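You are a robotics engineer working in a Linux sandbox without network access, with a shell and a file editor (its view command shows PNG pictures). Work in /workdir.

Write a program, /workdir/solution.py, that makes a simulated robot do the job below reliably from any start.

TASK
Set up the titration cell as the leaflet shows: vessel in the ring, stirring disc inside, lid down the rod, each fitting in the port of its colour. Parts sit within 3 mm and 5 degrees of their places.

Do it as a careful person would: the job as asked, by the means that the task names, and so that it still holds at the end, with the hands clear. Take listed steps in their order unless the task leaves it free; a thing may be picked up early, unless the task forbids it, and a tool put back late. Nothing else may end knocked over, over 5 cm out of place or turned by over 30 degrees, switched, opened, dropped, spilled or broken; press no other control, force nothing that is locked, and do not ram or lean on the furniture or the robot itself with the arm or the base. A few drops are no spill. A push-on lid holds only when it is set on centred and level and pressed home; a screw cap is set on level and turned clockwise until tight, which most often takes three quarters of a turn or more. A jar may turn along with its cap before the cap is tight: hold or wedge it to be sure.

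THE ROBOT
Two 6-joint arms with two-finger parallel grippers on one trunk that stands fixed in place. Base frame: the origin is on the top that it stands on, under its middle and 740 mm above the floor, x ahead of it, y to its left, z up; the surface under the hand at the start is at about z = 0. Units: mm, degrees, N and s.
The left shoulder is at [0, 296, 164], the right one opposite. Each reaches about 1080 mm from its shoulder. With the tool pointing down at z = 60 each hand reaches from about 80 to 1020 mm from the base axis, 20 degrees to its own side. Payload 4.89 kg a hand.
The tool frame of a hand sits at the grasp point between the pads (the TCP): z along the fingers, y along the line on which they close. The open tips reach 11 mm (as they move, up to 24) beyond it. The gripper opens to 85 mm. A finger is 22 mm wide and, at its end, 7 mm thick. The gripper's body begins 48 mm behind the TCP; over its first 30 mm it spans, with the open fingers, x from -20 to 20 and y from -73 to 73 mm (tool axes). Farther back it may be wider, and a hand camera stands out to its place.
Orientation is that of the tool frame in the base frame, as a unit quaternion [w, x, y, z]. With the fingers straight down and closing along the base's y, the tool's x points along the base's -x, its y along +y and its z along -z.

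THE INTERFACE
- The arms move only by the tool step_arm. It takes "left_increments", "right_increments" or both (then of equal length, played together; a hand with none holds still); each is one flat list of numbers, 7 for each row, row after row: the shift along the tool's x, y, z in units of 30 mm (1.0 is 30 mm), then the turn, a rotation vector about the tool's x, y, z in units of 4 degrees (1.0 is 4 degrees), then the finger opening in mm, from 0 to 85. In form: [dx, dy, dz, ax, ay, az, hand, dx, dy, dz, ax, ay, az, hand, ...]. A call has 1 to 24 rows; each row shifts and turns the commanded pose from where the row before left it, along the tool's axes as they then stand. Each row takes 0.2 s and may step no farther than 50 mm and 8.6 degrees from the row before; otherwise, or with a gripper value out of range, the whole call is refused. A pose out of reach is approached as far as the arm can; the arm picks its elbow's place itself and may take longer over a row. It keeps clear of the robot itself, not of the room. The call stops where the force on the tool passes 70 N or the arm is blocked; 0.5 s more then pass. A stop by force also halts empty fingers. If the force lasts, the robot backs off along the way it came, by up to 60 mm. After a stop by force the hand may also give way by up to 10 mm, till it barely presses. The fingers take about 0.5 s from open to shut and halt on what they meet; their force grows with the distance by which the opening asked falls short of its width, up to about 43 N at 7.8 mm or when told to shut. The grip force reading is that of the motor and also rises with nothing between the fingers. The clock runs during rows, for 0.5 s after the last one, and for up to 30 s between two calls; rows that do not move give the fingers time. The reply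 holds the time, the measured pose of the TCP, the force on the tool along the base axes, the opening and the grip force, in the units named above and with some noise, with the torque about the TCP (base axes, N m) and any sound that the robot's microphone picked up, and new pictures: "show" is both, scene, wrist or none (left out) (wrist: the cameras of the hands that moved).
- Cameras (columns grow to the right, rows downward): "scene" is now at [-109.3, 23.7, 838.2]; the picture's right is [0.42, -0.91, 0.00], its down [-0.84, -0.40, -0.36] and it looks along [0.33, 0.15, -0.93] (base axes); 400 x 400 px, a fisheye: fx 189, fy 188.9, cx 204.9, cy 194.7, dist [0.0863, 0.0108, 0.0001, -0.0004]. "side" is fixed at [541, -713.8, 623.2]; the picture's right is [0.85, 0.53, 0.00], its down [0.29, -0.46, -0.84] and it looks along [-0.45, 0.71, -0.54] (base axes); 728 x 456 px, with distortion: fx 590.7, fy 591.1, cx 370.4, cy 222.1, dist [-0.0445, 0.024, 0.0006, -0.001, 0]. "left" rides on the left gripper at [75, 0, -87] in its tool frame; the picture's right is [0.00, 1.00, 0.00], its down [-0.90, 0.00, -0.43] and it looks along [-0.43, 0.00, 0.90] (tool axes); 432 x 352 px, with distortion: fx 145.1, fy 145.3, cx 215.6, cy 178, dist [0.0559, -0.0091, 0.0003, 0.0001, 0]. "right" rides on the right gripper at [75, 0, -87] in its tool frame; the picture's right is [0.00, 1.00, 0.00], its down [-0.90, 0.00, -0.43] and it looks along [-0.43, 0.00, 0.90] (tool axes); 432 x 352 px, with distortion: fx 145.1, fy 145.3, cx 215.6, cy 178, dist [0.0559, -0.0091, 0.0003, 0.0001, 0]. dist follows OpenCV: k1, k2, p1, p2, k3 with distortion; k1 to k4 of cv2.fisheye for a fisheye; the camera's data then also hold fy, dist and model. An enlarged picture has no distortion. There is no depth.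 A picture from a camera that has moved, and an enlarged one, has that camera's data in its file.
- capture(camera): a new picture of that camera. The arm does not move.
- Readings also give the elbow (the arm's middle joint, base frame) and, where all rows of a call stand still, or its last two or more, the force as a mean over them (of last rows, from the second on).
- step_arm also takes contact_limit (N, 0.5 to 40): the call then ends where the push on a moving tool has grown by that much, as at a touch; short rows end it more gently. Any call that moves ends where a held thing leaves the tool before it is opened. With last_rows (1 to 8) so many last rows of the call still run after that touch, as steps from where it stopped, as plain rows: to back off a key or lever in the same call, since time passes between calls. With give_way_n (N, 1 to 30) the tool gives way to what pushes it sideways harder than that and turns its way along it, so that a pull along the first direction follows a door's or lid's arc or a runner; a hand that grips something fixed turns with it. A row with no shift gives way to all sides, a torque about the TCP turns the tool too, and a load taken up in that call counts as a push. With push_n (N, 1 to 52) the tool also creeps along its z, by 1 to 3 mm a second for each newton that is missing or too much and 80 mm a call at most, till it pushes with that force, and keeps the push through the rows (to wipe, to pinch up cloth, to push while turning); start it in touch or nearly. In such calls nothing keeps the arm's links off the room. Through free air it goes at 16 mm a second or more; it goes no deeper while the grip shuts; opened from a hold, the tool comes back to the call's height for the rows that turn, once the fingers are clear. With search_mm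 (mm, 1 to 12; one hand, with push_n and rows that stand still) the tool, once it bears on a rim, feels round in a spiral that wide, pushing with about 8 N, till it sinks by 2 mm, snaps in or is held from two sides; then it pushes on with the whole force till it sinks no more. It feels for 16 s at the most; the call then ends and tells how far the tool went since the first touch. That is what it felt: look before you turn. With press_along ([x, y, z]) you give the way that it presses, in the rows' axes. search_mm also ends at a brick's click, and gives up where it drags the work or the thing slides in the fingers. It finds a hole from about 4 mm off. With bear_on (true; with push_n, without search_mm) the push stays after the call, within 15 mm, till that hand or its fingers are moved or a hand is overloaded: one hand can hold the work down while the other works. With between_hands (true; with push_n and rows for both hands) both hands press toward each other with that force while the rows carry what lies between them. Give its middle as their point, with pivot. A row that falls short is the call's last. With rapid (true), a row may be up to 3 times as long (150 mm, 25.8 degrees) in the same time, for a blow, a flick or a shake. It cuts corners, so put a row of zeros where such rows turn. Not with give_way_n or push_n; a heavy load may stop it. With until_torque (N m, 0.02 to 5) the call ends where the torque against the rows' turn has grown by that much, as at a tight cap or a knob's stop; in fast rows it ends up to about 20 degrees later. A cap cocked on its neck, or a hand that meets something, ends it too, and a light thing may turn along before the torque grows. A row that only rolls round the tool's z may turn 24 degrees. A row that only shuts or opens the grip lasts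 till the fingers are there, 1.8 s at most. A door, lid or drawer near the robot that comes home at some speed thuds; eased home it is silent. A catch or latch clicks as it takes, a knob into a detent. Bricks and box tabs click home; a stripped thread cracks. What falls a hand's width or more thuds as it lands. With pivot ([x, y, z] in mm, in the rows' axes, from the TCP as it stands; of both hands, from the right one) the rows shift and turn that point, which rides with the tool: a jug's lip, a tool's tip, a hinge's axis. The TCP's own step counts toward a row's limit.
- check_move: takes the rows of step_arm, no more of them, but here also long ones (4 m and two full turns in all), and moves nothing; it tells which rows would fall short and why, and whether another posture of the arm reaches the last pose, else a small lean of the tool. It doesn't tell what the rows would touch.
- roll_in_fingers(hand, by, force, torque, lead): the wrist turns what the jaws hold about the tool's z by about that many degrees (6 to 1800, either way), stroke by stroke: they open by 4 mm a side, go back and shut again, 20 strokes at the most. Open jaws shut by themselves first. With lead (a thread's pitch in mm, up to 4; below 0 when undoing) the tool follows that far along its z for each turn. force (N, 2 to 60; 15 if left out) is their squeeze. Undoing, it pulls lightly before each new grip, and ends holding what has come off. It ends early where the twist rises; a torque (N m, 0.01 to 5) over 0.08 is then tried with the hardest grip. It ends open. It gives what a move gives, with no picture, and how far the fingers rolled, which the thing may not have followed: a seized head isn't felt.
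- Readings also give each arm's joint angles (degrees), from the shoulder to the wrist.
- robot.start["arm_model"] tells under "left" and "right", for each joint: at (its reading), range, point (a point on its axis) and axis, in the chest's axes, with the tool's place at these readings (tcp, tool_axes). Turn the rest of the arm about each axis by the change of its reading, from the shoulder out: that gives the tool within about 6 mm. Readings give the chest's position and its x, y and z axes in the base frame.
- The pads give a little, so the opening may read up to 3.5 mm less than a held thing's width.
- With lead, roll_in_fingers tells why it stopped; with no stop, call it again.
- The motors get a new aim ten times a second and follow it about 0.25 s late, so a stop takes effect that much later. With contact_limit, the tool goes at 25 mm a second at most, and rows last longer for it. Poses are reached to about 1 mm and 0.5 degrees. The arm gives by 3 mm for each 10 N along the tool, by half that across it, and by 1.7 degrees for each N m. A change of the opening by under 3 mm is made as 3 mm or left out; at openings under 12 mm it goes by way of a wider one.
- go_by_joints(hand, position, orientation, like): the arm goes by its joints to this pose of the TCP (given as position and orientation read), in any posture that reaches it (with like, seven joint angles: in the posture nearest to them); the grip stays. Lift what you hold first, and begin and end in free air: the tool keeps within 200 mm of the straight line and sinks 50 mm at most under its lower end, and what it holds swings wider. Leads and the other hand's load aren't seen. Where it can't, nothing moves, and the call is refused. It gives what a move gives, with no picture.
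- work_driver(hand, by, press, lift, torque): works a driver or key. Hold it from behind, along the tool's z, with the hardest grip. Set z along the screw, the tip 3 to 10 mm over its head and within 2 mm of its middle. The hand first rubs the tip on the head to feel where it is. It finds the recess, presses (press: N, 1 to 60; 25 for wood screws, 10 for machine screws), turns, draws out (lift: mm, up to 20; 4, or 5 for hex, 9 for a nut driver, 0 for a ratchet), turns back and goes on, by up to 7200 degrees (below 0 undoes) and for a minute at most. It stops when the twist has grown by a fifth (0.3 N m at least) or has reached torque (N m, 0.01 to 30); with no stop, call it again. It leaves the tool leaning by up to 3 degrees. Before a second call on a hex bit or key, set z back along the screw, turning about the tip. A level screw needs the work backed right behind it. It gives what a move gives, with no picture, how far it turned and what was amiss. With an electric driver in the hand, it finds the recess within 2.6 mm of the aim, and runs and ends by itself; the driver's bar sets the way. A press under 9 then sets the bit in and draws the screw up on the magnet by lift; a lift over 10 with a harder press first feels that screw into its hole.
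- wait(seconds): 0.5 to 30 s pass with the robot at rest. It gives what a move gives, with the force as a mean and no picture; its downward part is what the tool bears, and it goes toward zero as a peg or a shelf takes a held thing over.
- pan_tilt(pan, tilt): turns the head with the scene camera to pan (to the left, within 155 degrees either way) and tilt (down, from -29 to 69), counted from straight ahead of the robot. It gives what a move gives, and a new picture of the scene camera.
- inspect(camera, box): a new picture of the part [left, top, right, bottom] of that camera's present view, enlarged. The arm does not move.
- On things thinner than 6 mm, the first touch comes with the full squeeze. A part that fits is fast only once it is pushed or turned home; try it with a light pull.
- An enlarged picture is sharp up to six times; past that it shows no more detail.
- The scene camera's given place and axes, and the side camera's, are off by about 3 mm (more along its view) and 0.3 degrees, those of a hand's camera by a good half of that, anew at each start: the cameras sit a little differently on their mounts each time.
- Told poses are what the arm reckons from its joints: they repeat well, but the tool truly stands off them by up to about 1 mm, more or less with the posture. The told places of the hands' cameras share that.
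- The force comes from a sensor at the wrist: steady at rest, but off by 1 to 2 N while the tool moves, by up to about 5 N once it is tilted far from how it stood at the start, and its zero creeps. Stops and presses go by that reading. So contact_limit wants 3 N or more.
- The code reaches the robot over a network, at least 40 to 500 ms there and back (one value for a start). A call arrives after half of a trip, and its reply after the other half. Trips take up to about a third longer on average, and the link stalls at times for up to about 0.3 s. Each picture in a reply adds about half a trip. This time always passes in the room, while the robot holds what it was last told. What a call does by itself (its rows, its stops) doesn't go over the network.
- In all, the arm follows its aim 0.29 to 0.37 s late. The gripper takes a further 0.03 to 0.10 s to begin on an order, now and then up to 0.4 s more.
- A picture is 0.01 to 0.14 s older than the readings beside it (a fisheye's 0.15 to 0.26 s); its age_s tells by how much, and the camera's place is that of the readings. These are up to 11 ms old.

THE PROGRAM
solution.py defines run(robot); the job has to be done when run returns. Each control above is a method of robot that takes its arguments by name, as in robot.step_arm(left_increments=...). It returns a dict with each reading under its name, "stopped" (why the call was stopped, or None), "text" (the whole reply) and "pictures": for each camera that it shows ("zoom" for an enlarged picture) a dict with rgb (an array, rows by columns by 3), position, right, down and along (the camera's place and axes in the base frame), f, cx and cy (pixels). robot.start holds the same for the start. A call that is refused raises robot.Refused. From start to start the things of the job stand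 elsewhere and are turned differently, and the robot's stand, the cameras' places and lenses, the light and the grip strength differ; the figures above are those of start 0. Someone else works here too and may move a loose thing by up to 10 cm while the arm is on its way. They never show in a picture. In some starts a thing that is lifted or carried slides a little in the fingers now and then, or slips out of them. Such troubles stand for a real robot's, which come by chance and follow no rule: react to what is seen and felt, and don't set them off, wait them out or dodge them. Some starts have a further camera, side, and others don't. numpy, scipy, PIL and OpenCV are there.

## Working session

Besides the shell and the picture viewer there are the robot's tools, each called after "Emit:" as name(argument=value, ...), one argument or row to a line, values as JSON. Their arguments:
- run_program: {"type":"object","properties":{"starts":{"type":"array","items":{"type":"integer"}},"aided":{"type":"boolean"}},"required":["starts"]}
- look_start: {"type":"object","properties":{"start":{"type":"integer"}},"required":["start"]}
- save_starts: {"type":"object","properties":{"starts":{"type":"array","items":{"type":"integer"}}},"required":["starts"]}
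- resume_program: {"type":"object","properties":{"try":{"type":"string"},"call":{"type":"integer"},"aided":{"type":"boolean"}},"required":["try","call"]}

Start 0 reads:
time: 0.0
left_position: [560.1, 30.1, 269.5]
left_orientation: [0.0, 0.0, 1.0, 0.0]
left_wrist_force: [0.0, 0.0, 0.0]
left_ft_torque: [0.0, 0.0, 0.0]
left_opening: 85.2
left_gripper_force: 0.1
left_joint angles: [25.7, 18.1, 0.0, 80.2, 98.2, 90.0, 25.7]
left_elbow: [176.2, 356.0, 568.1]
right_position: [494.2, -331.4, 339.9]
right_orientation: [-0.002, 0.001, 1.0, 0.0]
right_wrist_force: [0.0, 0.0, 0.0]
right_ft_torque: [0.0, 0.0, 0.0]
right_opening: 85.2
right_gripper_force: 0.0
right_joint angles: [-6.0, -9.3, 0.0, 99.4, 89.9, 90.1, -6.0]
right_elbow: [-7.9, -406.0, 582.9]
chest position: [0.0, 0.1, 163.9]
chest axes: [[1.0, 0.0, 0.0], [0.0, 1.0, 0.0], [0.0, 0.0, 1.0]]
head pan, tilt: [25.2, 68.8]
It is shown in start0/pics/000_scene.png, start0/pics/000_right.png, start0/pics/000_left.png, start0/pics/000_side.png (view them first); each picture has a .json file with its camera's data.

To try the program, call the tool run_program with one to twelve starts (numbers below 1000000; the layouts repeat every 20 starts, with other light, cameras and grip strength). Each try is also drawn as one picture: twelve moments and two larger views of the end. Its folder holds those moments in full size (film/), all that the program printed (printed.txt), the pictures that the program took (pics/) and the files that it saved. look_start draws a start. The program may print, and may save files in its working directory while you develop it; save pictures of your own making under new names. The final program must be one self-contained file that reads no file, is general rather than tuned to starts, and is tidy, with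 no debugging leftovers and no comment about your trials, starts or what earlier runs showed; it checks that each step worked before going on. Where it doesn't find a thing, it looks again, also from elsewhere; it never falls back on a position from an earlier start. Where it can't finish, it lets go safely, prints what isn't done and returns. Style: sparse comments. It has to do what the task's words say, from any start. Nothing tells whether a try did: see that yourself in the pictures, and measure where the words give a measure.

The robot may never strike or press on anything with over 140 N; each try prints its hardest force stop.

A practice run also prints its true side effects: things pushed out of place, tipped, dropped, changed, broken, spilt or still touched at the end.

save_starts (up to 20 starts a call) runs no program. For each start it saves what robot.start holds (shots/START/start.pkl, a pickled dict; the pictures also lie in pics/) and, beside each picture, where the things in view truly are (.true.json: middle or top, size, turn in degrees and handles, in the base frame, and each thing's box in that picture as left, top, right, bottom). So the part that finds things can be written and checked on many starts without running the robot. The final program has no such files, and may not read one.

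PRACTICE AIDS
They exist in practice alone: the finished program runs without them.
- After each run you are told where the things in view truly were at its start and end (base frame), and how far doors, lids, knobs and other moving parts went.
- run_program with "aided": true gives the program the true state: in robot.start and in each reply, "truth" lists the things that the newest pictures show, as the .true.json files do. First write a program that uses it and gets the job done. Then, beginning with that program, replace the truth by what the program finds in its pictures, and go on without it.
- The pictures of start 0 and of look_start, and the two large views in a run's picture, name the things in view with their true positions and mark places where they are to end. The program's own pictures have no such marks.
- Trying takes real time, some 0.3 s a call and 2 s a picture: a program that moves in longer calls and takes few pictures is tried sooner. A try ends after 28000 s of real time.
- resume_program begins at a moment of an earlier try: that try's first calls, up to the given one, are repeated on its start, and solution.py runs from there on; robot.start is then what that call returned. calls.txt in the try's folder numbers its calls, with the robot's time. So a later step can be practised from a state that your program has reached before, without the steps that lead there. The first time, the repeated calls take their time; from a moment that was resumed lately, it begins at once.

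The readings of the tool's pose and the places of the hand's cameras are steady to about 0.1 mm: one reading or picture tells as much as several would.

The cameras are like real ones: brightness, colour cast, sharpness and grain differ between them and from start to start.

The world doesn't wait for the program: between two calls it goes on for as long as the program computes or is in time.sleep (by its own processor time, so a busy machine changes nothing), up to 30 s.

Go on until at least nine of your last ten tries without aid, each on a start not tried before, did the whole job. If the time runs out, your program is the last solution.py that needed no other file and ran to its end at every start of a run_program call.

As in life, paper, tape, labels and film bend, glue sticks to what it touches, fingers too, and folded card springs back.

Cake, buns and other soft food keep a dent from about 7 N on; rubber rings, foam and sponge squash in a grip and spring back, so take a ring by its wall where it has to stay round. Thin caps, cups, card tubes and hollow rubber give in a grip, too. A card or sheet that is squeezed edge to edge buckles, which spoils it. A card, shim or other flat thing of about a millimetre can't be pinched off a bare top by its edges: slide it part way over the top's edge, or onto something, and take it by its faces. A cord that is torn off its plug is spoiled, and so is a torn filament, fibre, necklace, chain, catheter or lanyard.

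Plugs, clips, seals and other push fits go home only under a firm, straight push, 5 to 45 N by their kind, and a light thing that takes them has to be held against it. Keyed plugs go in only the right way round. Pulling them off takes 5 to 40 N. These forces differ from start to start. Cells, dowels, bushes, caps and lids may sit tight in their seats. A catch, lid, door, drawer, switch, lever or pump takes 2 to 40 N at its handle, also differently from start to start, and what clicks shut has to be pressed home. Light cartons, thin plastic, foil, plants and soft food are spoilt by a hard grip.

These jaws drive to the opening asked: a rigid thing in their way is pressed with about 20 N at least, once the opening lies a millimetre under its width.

```bash
cd /workdir; ls -laR . | head -50; cat start0/pics/*.json; nproc; python3 -c "import cv2, scipy, numpy; print(cv2.__version__, scipy.__version__, numpy.__version__)"
```

```text
.:
total 16
drwxr-xr-x  4 agent agent 4096 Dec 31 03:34 .
drwxr-xr-x 22 root  root  4096 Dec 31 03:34 ..
drwxr-xr-x  2 agent agent 4096 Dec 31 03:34 pics
drwxr-xr-x  3 agent agent 4096 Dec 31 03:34 start0

./pics:
total 8
drwxr-xr-x 2 agent agent 4096 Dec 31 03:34 .
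drwxr-xr-x 4 agent agent 4096 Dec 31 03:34 ..

./start0:
total 12
drwxr-xr-x 3 agent agent 4096 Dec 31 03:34 .
drwxr-xr-x 4 agent agent 4096 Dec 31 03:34 ..
drwxr-xr-x 2 agent agent 4096 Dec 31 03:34 pics

./start0/pics:
total 1072
drwxr-xr-x 2 agent agent   4096 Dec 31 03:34 .
drwxr-xr-x 3 agent agent   4096 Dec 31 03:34 ..
-rw-r--r-- 1 agent agent    269 Jan  1  1970 000_left.json
-rw-r--r-- 1 agent agent 201043 Jan  1  1970 000_left.png
-rw-r--r-- 1 agent agent    273 Jan  1  1970 000_right.json
-rw-r--r-- 1 agent agent 195806 Jan  1  1970 000_right.png
-rw-r--r-- 1 agent agent    267 Jan  1  1970 000_scene.json
-rw-r--r-- 1 agent agent 257642 Jan  1  1970 000_scene.png
-rw-r--r-- 1 agent agent    271 Jan  1  1970 000_side.json
-rw-r--r-- 1 agent agent 412589 Jan  1  1970 000_side.png
{"position": [486.3, 30.1, 357.5], "right": [-0.0005, 1.0, 0.0002], "down": [0.9034, 0.0004, 0.4287], "along": [0.4287, 0.0004, -0.9034], "f": 145.1, "cx": 215.6, "cy": 178.0, "fy": 145.3, "dist": [0.0559, -0.0091, 0.0003, 0.0001, 0], "model": "radial", "age_s": 0.026}{"position": [419.6, -331.3, 427.3], "right": [0.0006, 1.0, -0.0002], "down": [0.9049, -0.0005, 0.4256], "along": [0.4256, -0.0005, -0.9049], "f": 145.1, "cx": 215.6, "cy": 178.0, "fy": 145.3, "dist": [0.0559, -0.0091, 0.0003, 0.0001, 0], "model": "radial", "age_s": 0.035}{"position": [-109.3, 23.7, 838.2], "right": [0.425, -0.9052, 0.0], "down": [-0.8437, -0.3961, -0.3624], "along": [0.328, 0.154, -0.932], "f": 189.0, "cx": 204.9, "cy": 194.7, "fy": 188.9, "dist": [0.0863, 0.0108, 0.0001, -0.0004], "model": "fisheye", "age_s": 0.214}{"position": [541.0, -713.8, 623.2], "right": [0.846, 0.5332, 0.0], "down": [0.2903, -0.4606, -0.8388], "along": [-0.4473, 0.7096, -0.5444], "f": 590.7, "cx": 370.4, "cy": 222.1, "fy": 591.1, "dist":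 [-0.0445, 0.024, 0.0006, -0.001, 0], "model": "radial", "age_s": 0.091}2
4.12.0 1.16.1 2.3.5
```

View /workdir/start0/pics/000_scene.png

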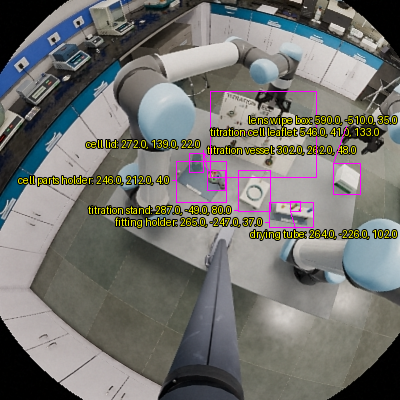

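View /workdir/start0/pics/000_side.png

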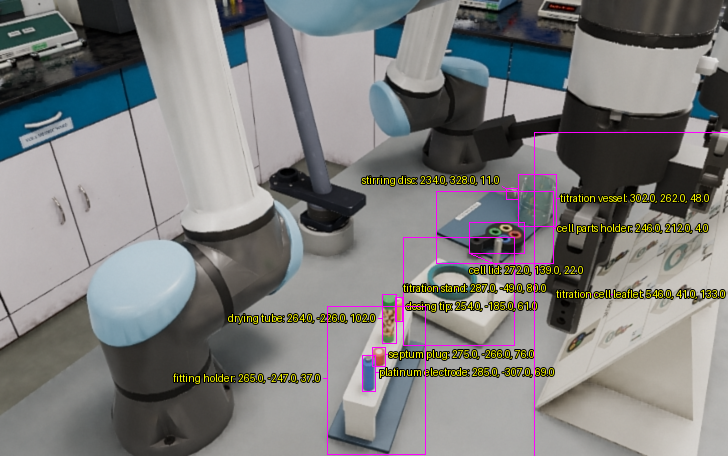

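View /workdir/start0/pics/000_left.png

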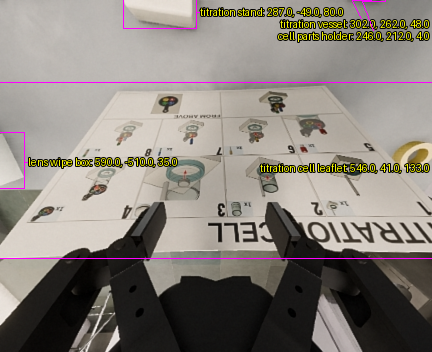

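View /workdir/start0/pics/000_right.png

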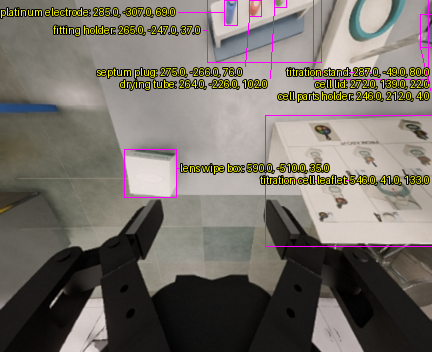

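Emit:
save_starts(
  starts=[0,1,2,3,4,5,6,7,8,9,10,11,12,13,14,15,16,17,18,19],
)

```text
shots/0: start.pkl, pics/000_scene.true.json, pics/000_right.true.json, pics/000_left.true.json, pics/000_side.true.json
shots/1: start.pkl, pics/000_scene.true.json, pics/000_right.true.json, pics/000_left.true.json, pics/000_side.true.json
shots/2: start.pkl, pics/000_scene.true.json, pics/000_right.true.json, pics/000_left.true.json, pics/000_side.true.json
shots/3: start.pkl, pics/000_scene.true.json, pics/000_right.true.json, pics/000_left.true.json, pics/000_side.true.json
shots/4: start.pkl, pics/000_scene.true.json, pics/000_right.true.json, pics/000_left.true.json, pics/000_side.true.json
shots/5: start.pkl, pics/000_scene.true.json, pics/000_right.true.json, pics/000_left.true.json, pics/000_side.true.json
shots/6: start.pkl, pics/000_scene.true.json, pics/000_right.true.json, pics/000_left.true.json, pics/000_side.true.json
shots/7: start.pkl, pics/000_scene.true.json, pics/000_right.true.json, pics/000_left.true.json, pics/000_side.true.json
shots/8: start.pkl, pics/000_scene.true.json, pics/000_right.true.json, pics/000_left.true.json, pics/000_side.true.json
shots/9: start.pkl, pics/000_scene.true.json, pics/000_right.true.json, pics/000_left.true.json, pics/000_side.true.json
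shots/10: start.pkl, pics/000_scene.true.json, pics/000_right.true.json, pics/000_left.true.json, pics/000_side.true.json
shots/11: start.pkl, pics/000_scene.true.json, pics/000_right.true.json, pics/000_left.true.json, pics/000_side.true.json
shots/12: start.pkl, pics/000_scene.true.json, pics/000_right.true.json, pics/000_left.true.json, pics/000_side.true.json
shots/13: start.pkl, pics/000_scene.true.json, pics/000_right.true.json, pics/000_left.true.json, pics/000_side.true.json
shots/14: start.pkl, pics/000_scene.true.json, pics/000_right.true.json, pics/000_left.true.json, pics/000_side.true.json
shots/15: start.pkl, pics/000_scene.true.json, pics/000_right.true.json, pics/000_left.true.json, pics/000_side.true.json
shots/16: start.pkl, pics/000_scene.true.json, pics/000_right.true.json, pics/000_left.true.json, pics/000_side.true.json
shots/17: start.pkl, pics/000_scene.true.json, pics/000_right.true.json, pics/000_left.true.json, pics/000_side.true.json
shots/18: start.pkl, pics/000_scene.true.json, pics/000_right.true.json, pics/000_left.true.json, pics/000_side.true.json
shots/19: start.pkl, pics/000_scene.true.json, pics/000_right.true.json, pics/000_left.true.json, pics/000_side.true.json
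```

```bash
cd /workdir; ls -R shots/0 shots/1; cat shots/0/pics/000_side.true.json; echo; cat shots/0/pics/000_scene.true.json; python3 -c "
import pickle
d=pickle.load(open('shots/0/start.pkl','rb'))
for k,v in d.items():
    if k=='pictures':
        for c,p in v.items(): print(c,{a:(b if a!='rgb' else b.shape) for a,b in p.items()})
    else: print(k,v)
"
```

```text
shots/0:
pics
start.pkl

shots/0/pics:
000_left.json
000_left.png
000_left.true.json
000_right.json
000_right.png
000_right.true.json
000_scene.json
000_scene.png
000_scene.true.json
000_side.json
000_side.png
000_side.true.json

shots/1:
pics
start.pkl

shots/1/pics:
000_left.json
000_left.png
000_left.true.json
000_right.json
000_right.png
000_right.true.json
000_scene.json
000_scene.png
000_scene.true.json
000_side.json
000_side.png
000_side.true.json
{"time_s": 0.0, "things": [{"name": "titration stand", "centre": [287.0, -49.0, 80.0], "size": [100.0, 140.0, 160.0], "yaw": -96.0, "tilt": 0, "foot_top_z": [0.0, 160.0], "box": [403, 237, 514, 345]}, {"name": "titration vessel", "centre": [302.0, 262.0, 48.0], "size": [60.0, 60.0, 80.0], "yaw": -74.0, "tilt": 0, "foot_top_z": [8.0, 88.0], "box": [518, 174, 556, 226]}, {"name": "stirring disc", "centre": [234.0, 328.0, 11.0], "size": [22.0, 22.0, 10.0], "yaw": 167.0, "tilt": 90, "foot_top_z": [-3.0, 24.0], "box": [506, 188, 518, 199]}, {"name": "cell lid", "centre": [272.0, 139.0, 22.0], "size": [70.0, 113.0, 27.0], "yaw": 152.0, "tilt": 0, "foot_top_z": [8.0, 35.0], "box": [469, 222, 524, 253]}, {"name": "septum plug", "centre": [275.0, -266.0, 76.0], "size": [16.0, 16.0, 32.0], "yaw": -76.0, "tilt": 0, "foot_top_z": [60.0, 92.0], "box": [372, 347, 385, 366]}, {"name": "dosing tip", "centre": [254.0, -185.0, 61.0], "size": [14.0, 14.0, 90.0], "yaw": -76.0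, "tilt": 0, "foot_top_z": [16.0, 106.0], "box": [395, 297, 402, 321]}, {"name": "platinum electrode", "centre": [285.0, -307.0, 69.0], "size": [15.0, 15.0, 111.0], "yaw": -76.0, "tilt": 0, "foot_top_z": [13.0, 124.0], "box": [362, 355, 375, 391]}, {"name": "drying tube", "centre": [264.0, -226.0, 102.0], "size": [17.0, 17.0, 88.0], "yaw": -76.0, "tilt": 0, "foot_top_z": [58.0, 146.0], "box": [382, 294, 396, 343]}, {"name": "titration cell leaflet", "centre": [546.0, 41.0, 133.0], "size": [420.0, 193.0, 265.0], "yaw": -89.0, "tilt": 0, "foot_top_z": [0.0, 265.0], "box": [534, 132, 747, 459]}, {"name": "lens wipe box", "centre": [590.0, -510.0, 35.0], "size": [110.0, 110.0, 70.0], "yaw": -97.0, "tilt": 0, "foot_top_z": [0.0, 70.0]}, {"name": "fitting holder", "centre": [265.0, -247.0, 37.0], "size": [190.0, 80.0, 74.0], "yaw": -76.0, "tilt": 0, "foot_top_z": [0.0, 74.0], "box": [327, 306, 425, 454]}, {"name": "cell parts holder", "centre": [246.0, 212.0, 4.0], "size": [200.0, 140.0, 8.0], "yaw": -98.0, "tilt": 0, "foot_top_z": [0.0, 8.0], "box": [436, 191, 553, 263]}]}
{"time_s": 0.0, "things": [{"name": "titration stand", "centre": [287.0, -49.0, 80.0], "size": [100.0, 140.0, 160.0], "yaw": -96.0, "tilt": 0, "foot_top_z": [0.0, 160.0], "box": [238, 170, 270, 211]}, {"name": "titration vessel", "centre": [302.0, 262.0, 48.0], "size": [60.0, 60.0, 80.0], "yaw": -74.0, "tilt": 0, "foot_top_z": [8.0, 88.0], "box": [189, 153, 203, 172]}, {"name": "stirring disc", "centre": [234.0, 328.0, 11.0], "size": [22.0, 22.0, 10.0], "yaw": 167.0, "tilt": 90, "foot_top_z": [-3.0, 24.0]}, {"name": "cell lid", "centre": [272.0, 139.0, 22.0], "size": [70.0, 113.0, 27.0], "yaw": 152.0, "tilt": 0, "foot_top_z": [8.0, 35.0], "box": [207, 170, 225, 190]}, {"name": "septum plug", "centre": [275.0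, -266.0, 76.0], "size": [16.0, 16.0, 32.0], "yaw": -76.0, "tilt": 0, "foot_top_z": [60.0, 92.0]}, {"name": "dosing tip", "centre": [254.0, -185.0, 61.0], "size": [14.0, 14.0, 90.0], "yaw": -76.0, "tilt": 0, "foot_top_z": [16.0, 106.0]}, {"name": "platinum electrode", "centre": [285.0, -307.0, 69.0], "size": [15.0, 15.0, 111.0], "yaw": -76.0, "tilt": 0, "foot_top_z": [13.0, 124.0]}, {"name": "drying tube", "centre": [264.0, -226.0, 102.0], "size": [17.0, 17.0, 88.0], "yaw": -76.0, "tilt": 0, "foot_top_z": [58.0, 146.0], "box": [290, 201, 300, 211]}, {"name": "titration cell leaflet", "centre": [546.0, 41.0, 133.0], "size": [420.0, 193.0, 265.0], "yaw": -89.0, "tilt": 0, "foot_top_z": [0.0, 265.0], "box": [210, 91, 316, 177]}, {"name": "lens wipe box", "centre": [590.0, -510.0, 35.0], "size": [110.0, 110.0, 70.0], "yaw": -97.0, "tilt": 0, "foot_top_z": [0.0, 70.0], "box": [333, 163, 360, 194]}, {"name": "fitting holder", "centre": [265.0, -247.0, 37.0], "size": [190.0, 80.0, 74.0], "yaw": -76.0, "tilt": 0, "foot_top_z": [0.0, 74.0], "box": [269, 202, 313, 227]}, {"name": "cell parts holder", "centre": [246.0, 212.0, 4.0], "size": [200.0, 140.0, 8.0], "yaw": -98.0, "tilt": 0, "foot_top_z": [0.0, 8.0], "box": [176, 161, 226, 202]}]}stopped None
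text time: 0.0
left_position: [560.1, 30.1, 269.5]
left_orientation: [0.0, 0.0, 1.0, 0.0]
left_wrist_force: [0.0, 0.0, 0.0]
left_ft_torque: [0.0, 0.0, 0.0]
left_opening: 85.2
left_gripper_force: 0.1
left_joint angles: [25.7, 18.1, 0.0, 80.2, 98.2, 90.0, 25.7]
left_elbow: [176.2, 356.0, 568.1]
right_position: [494.2, -331.4, 339.9]
right_orientation: [-0.002, 0.001, 1.0, 0.0]
right_wrist_force: [0.0, 0.0, 0.0]
right_ft_torque: [0.0, 0.0, 0.0]
right_opening: 85.2
right_gripper_force: 0.0
right_joint angles: [-6.0, -9.3, 0.0, 99.4, 89.9, 90.1, -6.0]
right_elbow: [-7.9, -406.0, 582.9]
chest position: [0.0, 0.1, 163.9]
chest axes: [[1.0, 0.0, 0.0], [0.0, 1.0, 0.0], [0.0, 0.0, 1.0]]
head pan, tilt: [25.2, 68.8]
time 0.0
left_position [560.1, 30.1, 269.5]
left_orientation [0.0, 0.0, 1.0, 0.0]
left_wrist_force [0.0, 0.0, 0.0]
left_ft_torque [0.0, 0.0, 0.0]
left_opening 85.2
left_gripper_force 0.1
left_joint angles [25.7, 18.1, 0.0, 80.2, 98.2, 90.0, 25.7]
left_elbow [176.2, 356.0, 568.1]
right_position [494.2, -331.4, 339.9]
right_orientation [-0.002, 0.001, 1.0, 0.0]
right_wrist_force [0.0, 0.0, 0.0]
right_ft_torque [0.0, 0.0, 0.0]
right_opening 85.2
right_gripper_force 0.0
right_joint angles [-6.0, -9.3, 0.0, 99.4, 89.9, 90.1, -6.0]
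right_elbow [-7.9, -406.0, 582.9]
chest position [0.0, 0.1, 163.9]
chest axes [[1.0, 0.0, 0.0], [0.0, 1.0, 0.0], [0.0, 0.0, 1.0]]
head pan, tilt [25.2, 68.8]
scene {'position': array([-109.3,   23.7,  838.2]), 'right': array([ 0.425 , -0.9052,  0.    ]), 'down': array([-0.8437, -0.3961, -0.3624]), 'along': array([ 0.328,  0.154, -0.932]), 'f': 189.0, 'cx': 204.9, 'cy': 194.7, 'fy': 188.9, 'dist': array([ 0.0863,  0.0108,  0.0001, -0.0004]), 'model': 'fisheye', 'age_s': 0.214, 'rgb': (400, 400, 3)}
right {'position': array([ 419.6, -331.3,  427.3]), 'right': array([ 6.e-04,  1.e+00, -2.e-04]), 'down': array([ 9.049e-01, -5.000e-04,  4.256e-01]), 'along': array([ 4.256e-01, -5.000e-04, -9.049e-01]), 'f': 145.1, 'cx': 215.6, 'cy': 178.0, 'fy': 145.3, 'dist': array([ 0.0559, -0.0091,  0.0003,  0.0001,  0.    ]), 'model': 'radial', 'age_s': 0.035, 'rgb': (352, 432, 3)}
left {'position': array([486.3,  30.1, 357.5]), 'right': array([-5.e-04,  1.e+00,  2.e-04]), 'down': array([9.034e-01, 4.000e-04, 4.287e-01]), 'along': array([ 4.287e-01,  4.000e-04, -9.034e-01]), 'f': 145.1, 'cx': 215.6, 'cy': 178.0, 'fy': 145.3, 'dist': array([ 0.0559, -0.0091,  0.0003,  0.0001,  0.    ]), 'model': 'radial', 'age_s': 0.026, 'rgb': (352, 432, 3)}
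side {'position': array([ 541. , -713.8,  623.2]), 'right': array([0.846 , 0.5332, 0.    ]), 'down': array([ 0.2903, -0.4606, -0.8388]), 'along': array([-0.4473,  0.7096, -0.5444]), 'f': 590.7, 'cx': 370.4, 'cy': 222.1, 'fy': 591.1, 'dist': array([-0.0445,  0.024 ,  0.0006, -0.001 ,  0.    ]), 'model': 'radial', 'age_s': 0.091, 'rgb': (456, 728, 3)}
arm_model {'left': {'at': [25.75, 18.1, 0.0, 80.16, 98.24, 89.99, 25.75], 'range': [[-170.0, 170.0], [-95.0, 112.0], [0.0, 0.0], [2.0, 164.0], [-66.0, 273.0], [-170.0, 170.0], [-175.0, 175.0]], 'point': [[60.0, 420.0, 0.0], [0.1, 295.7, 0.0], [0.1, 295.7, 0.0], [175.9, 356.3, 404.0], [525.3, 187.8, 347.7], [470.1, 73.4, 347.7], [560.2, 30.0, 247.7]], 'axis': [[0.0, 0.0, -1.0], [0.4344, 0.9007, 0.0], [0.0, 0.0, 0.0], [0.4344, 0.9007, 0.0], [-0.4344, -0.9007, 0.0], [0.9007, -0.4344, -0.0003], [0.0003, 0.0, 1.0]], 'slides': [False, False, False, False, False, False, False], 'tcp': [560.1, 30.0, 105.6], 'tool_axes': [[-1.0, 0.0, 0.0003], [0.0, 1.0, 0.0], [-0.0003, 0.0, -1.0]]}, 'right': {'at': [-6.04, -9.3, 0.0, 99.45, 89.93, 90.05, -5.98], 'range': [[-170.0, 170.0], [-95.0, 112.0], [0.0, 0.0], [2.0, 164.0], [-66.0, 273.0], [-170.0, 170.0], [-175.0, 175.0]], 'point': [[60.0, -420.0, 0.0], [74.5, -282.8, 0.0], [74.5, -282.8, 0.0], [-7.6, -405.8, 419.5], [382.3, -447.1, 418.4], [395.6, -320.8, 418.4], [494.7, -331.3, 318.1]], 'axis': [[0.0, 0.0, 1.0], [0.1053, 0.9944, 0.0], [0.0, 0.0, 0.0], [0.1053, 0.9944, 0.0], [-0.1053, -0.9944, 0.0], [-0.9944, 0.1053, 0.0037], [-0.0038, -0.0005, -1.0]], 'slides': [False, False, False, False, False, False, False], 'tcp': [494.2, -331.4, 176.0], 'tool_axes': [[-1.0, 0.0011, 0.0038], [0.0011, 1.0, -0.0005], [-0.0038, -0.0005, -1.0]]}}
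```

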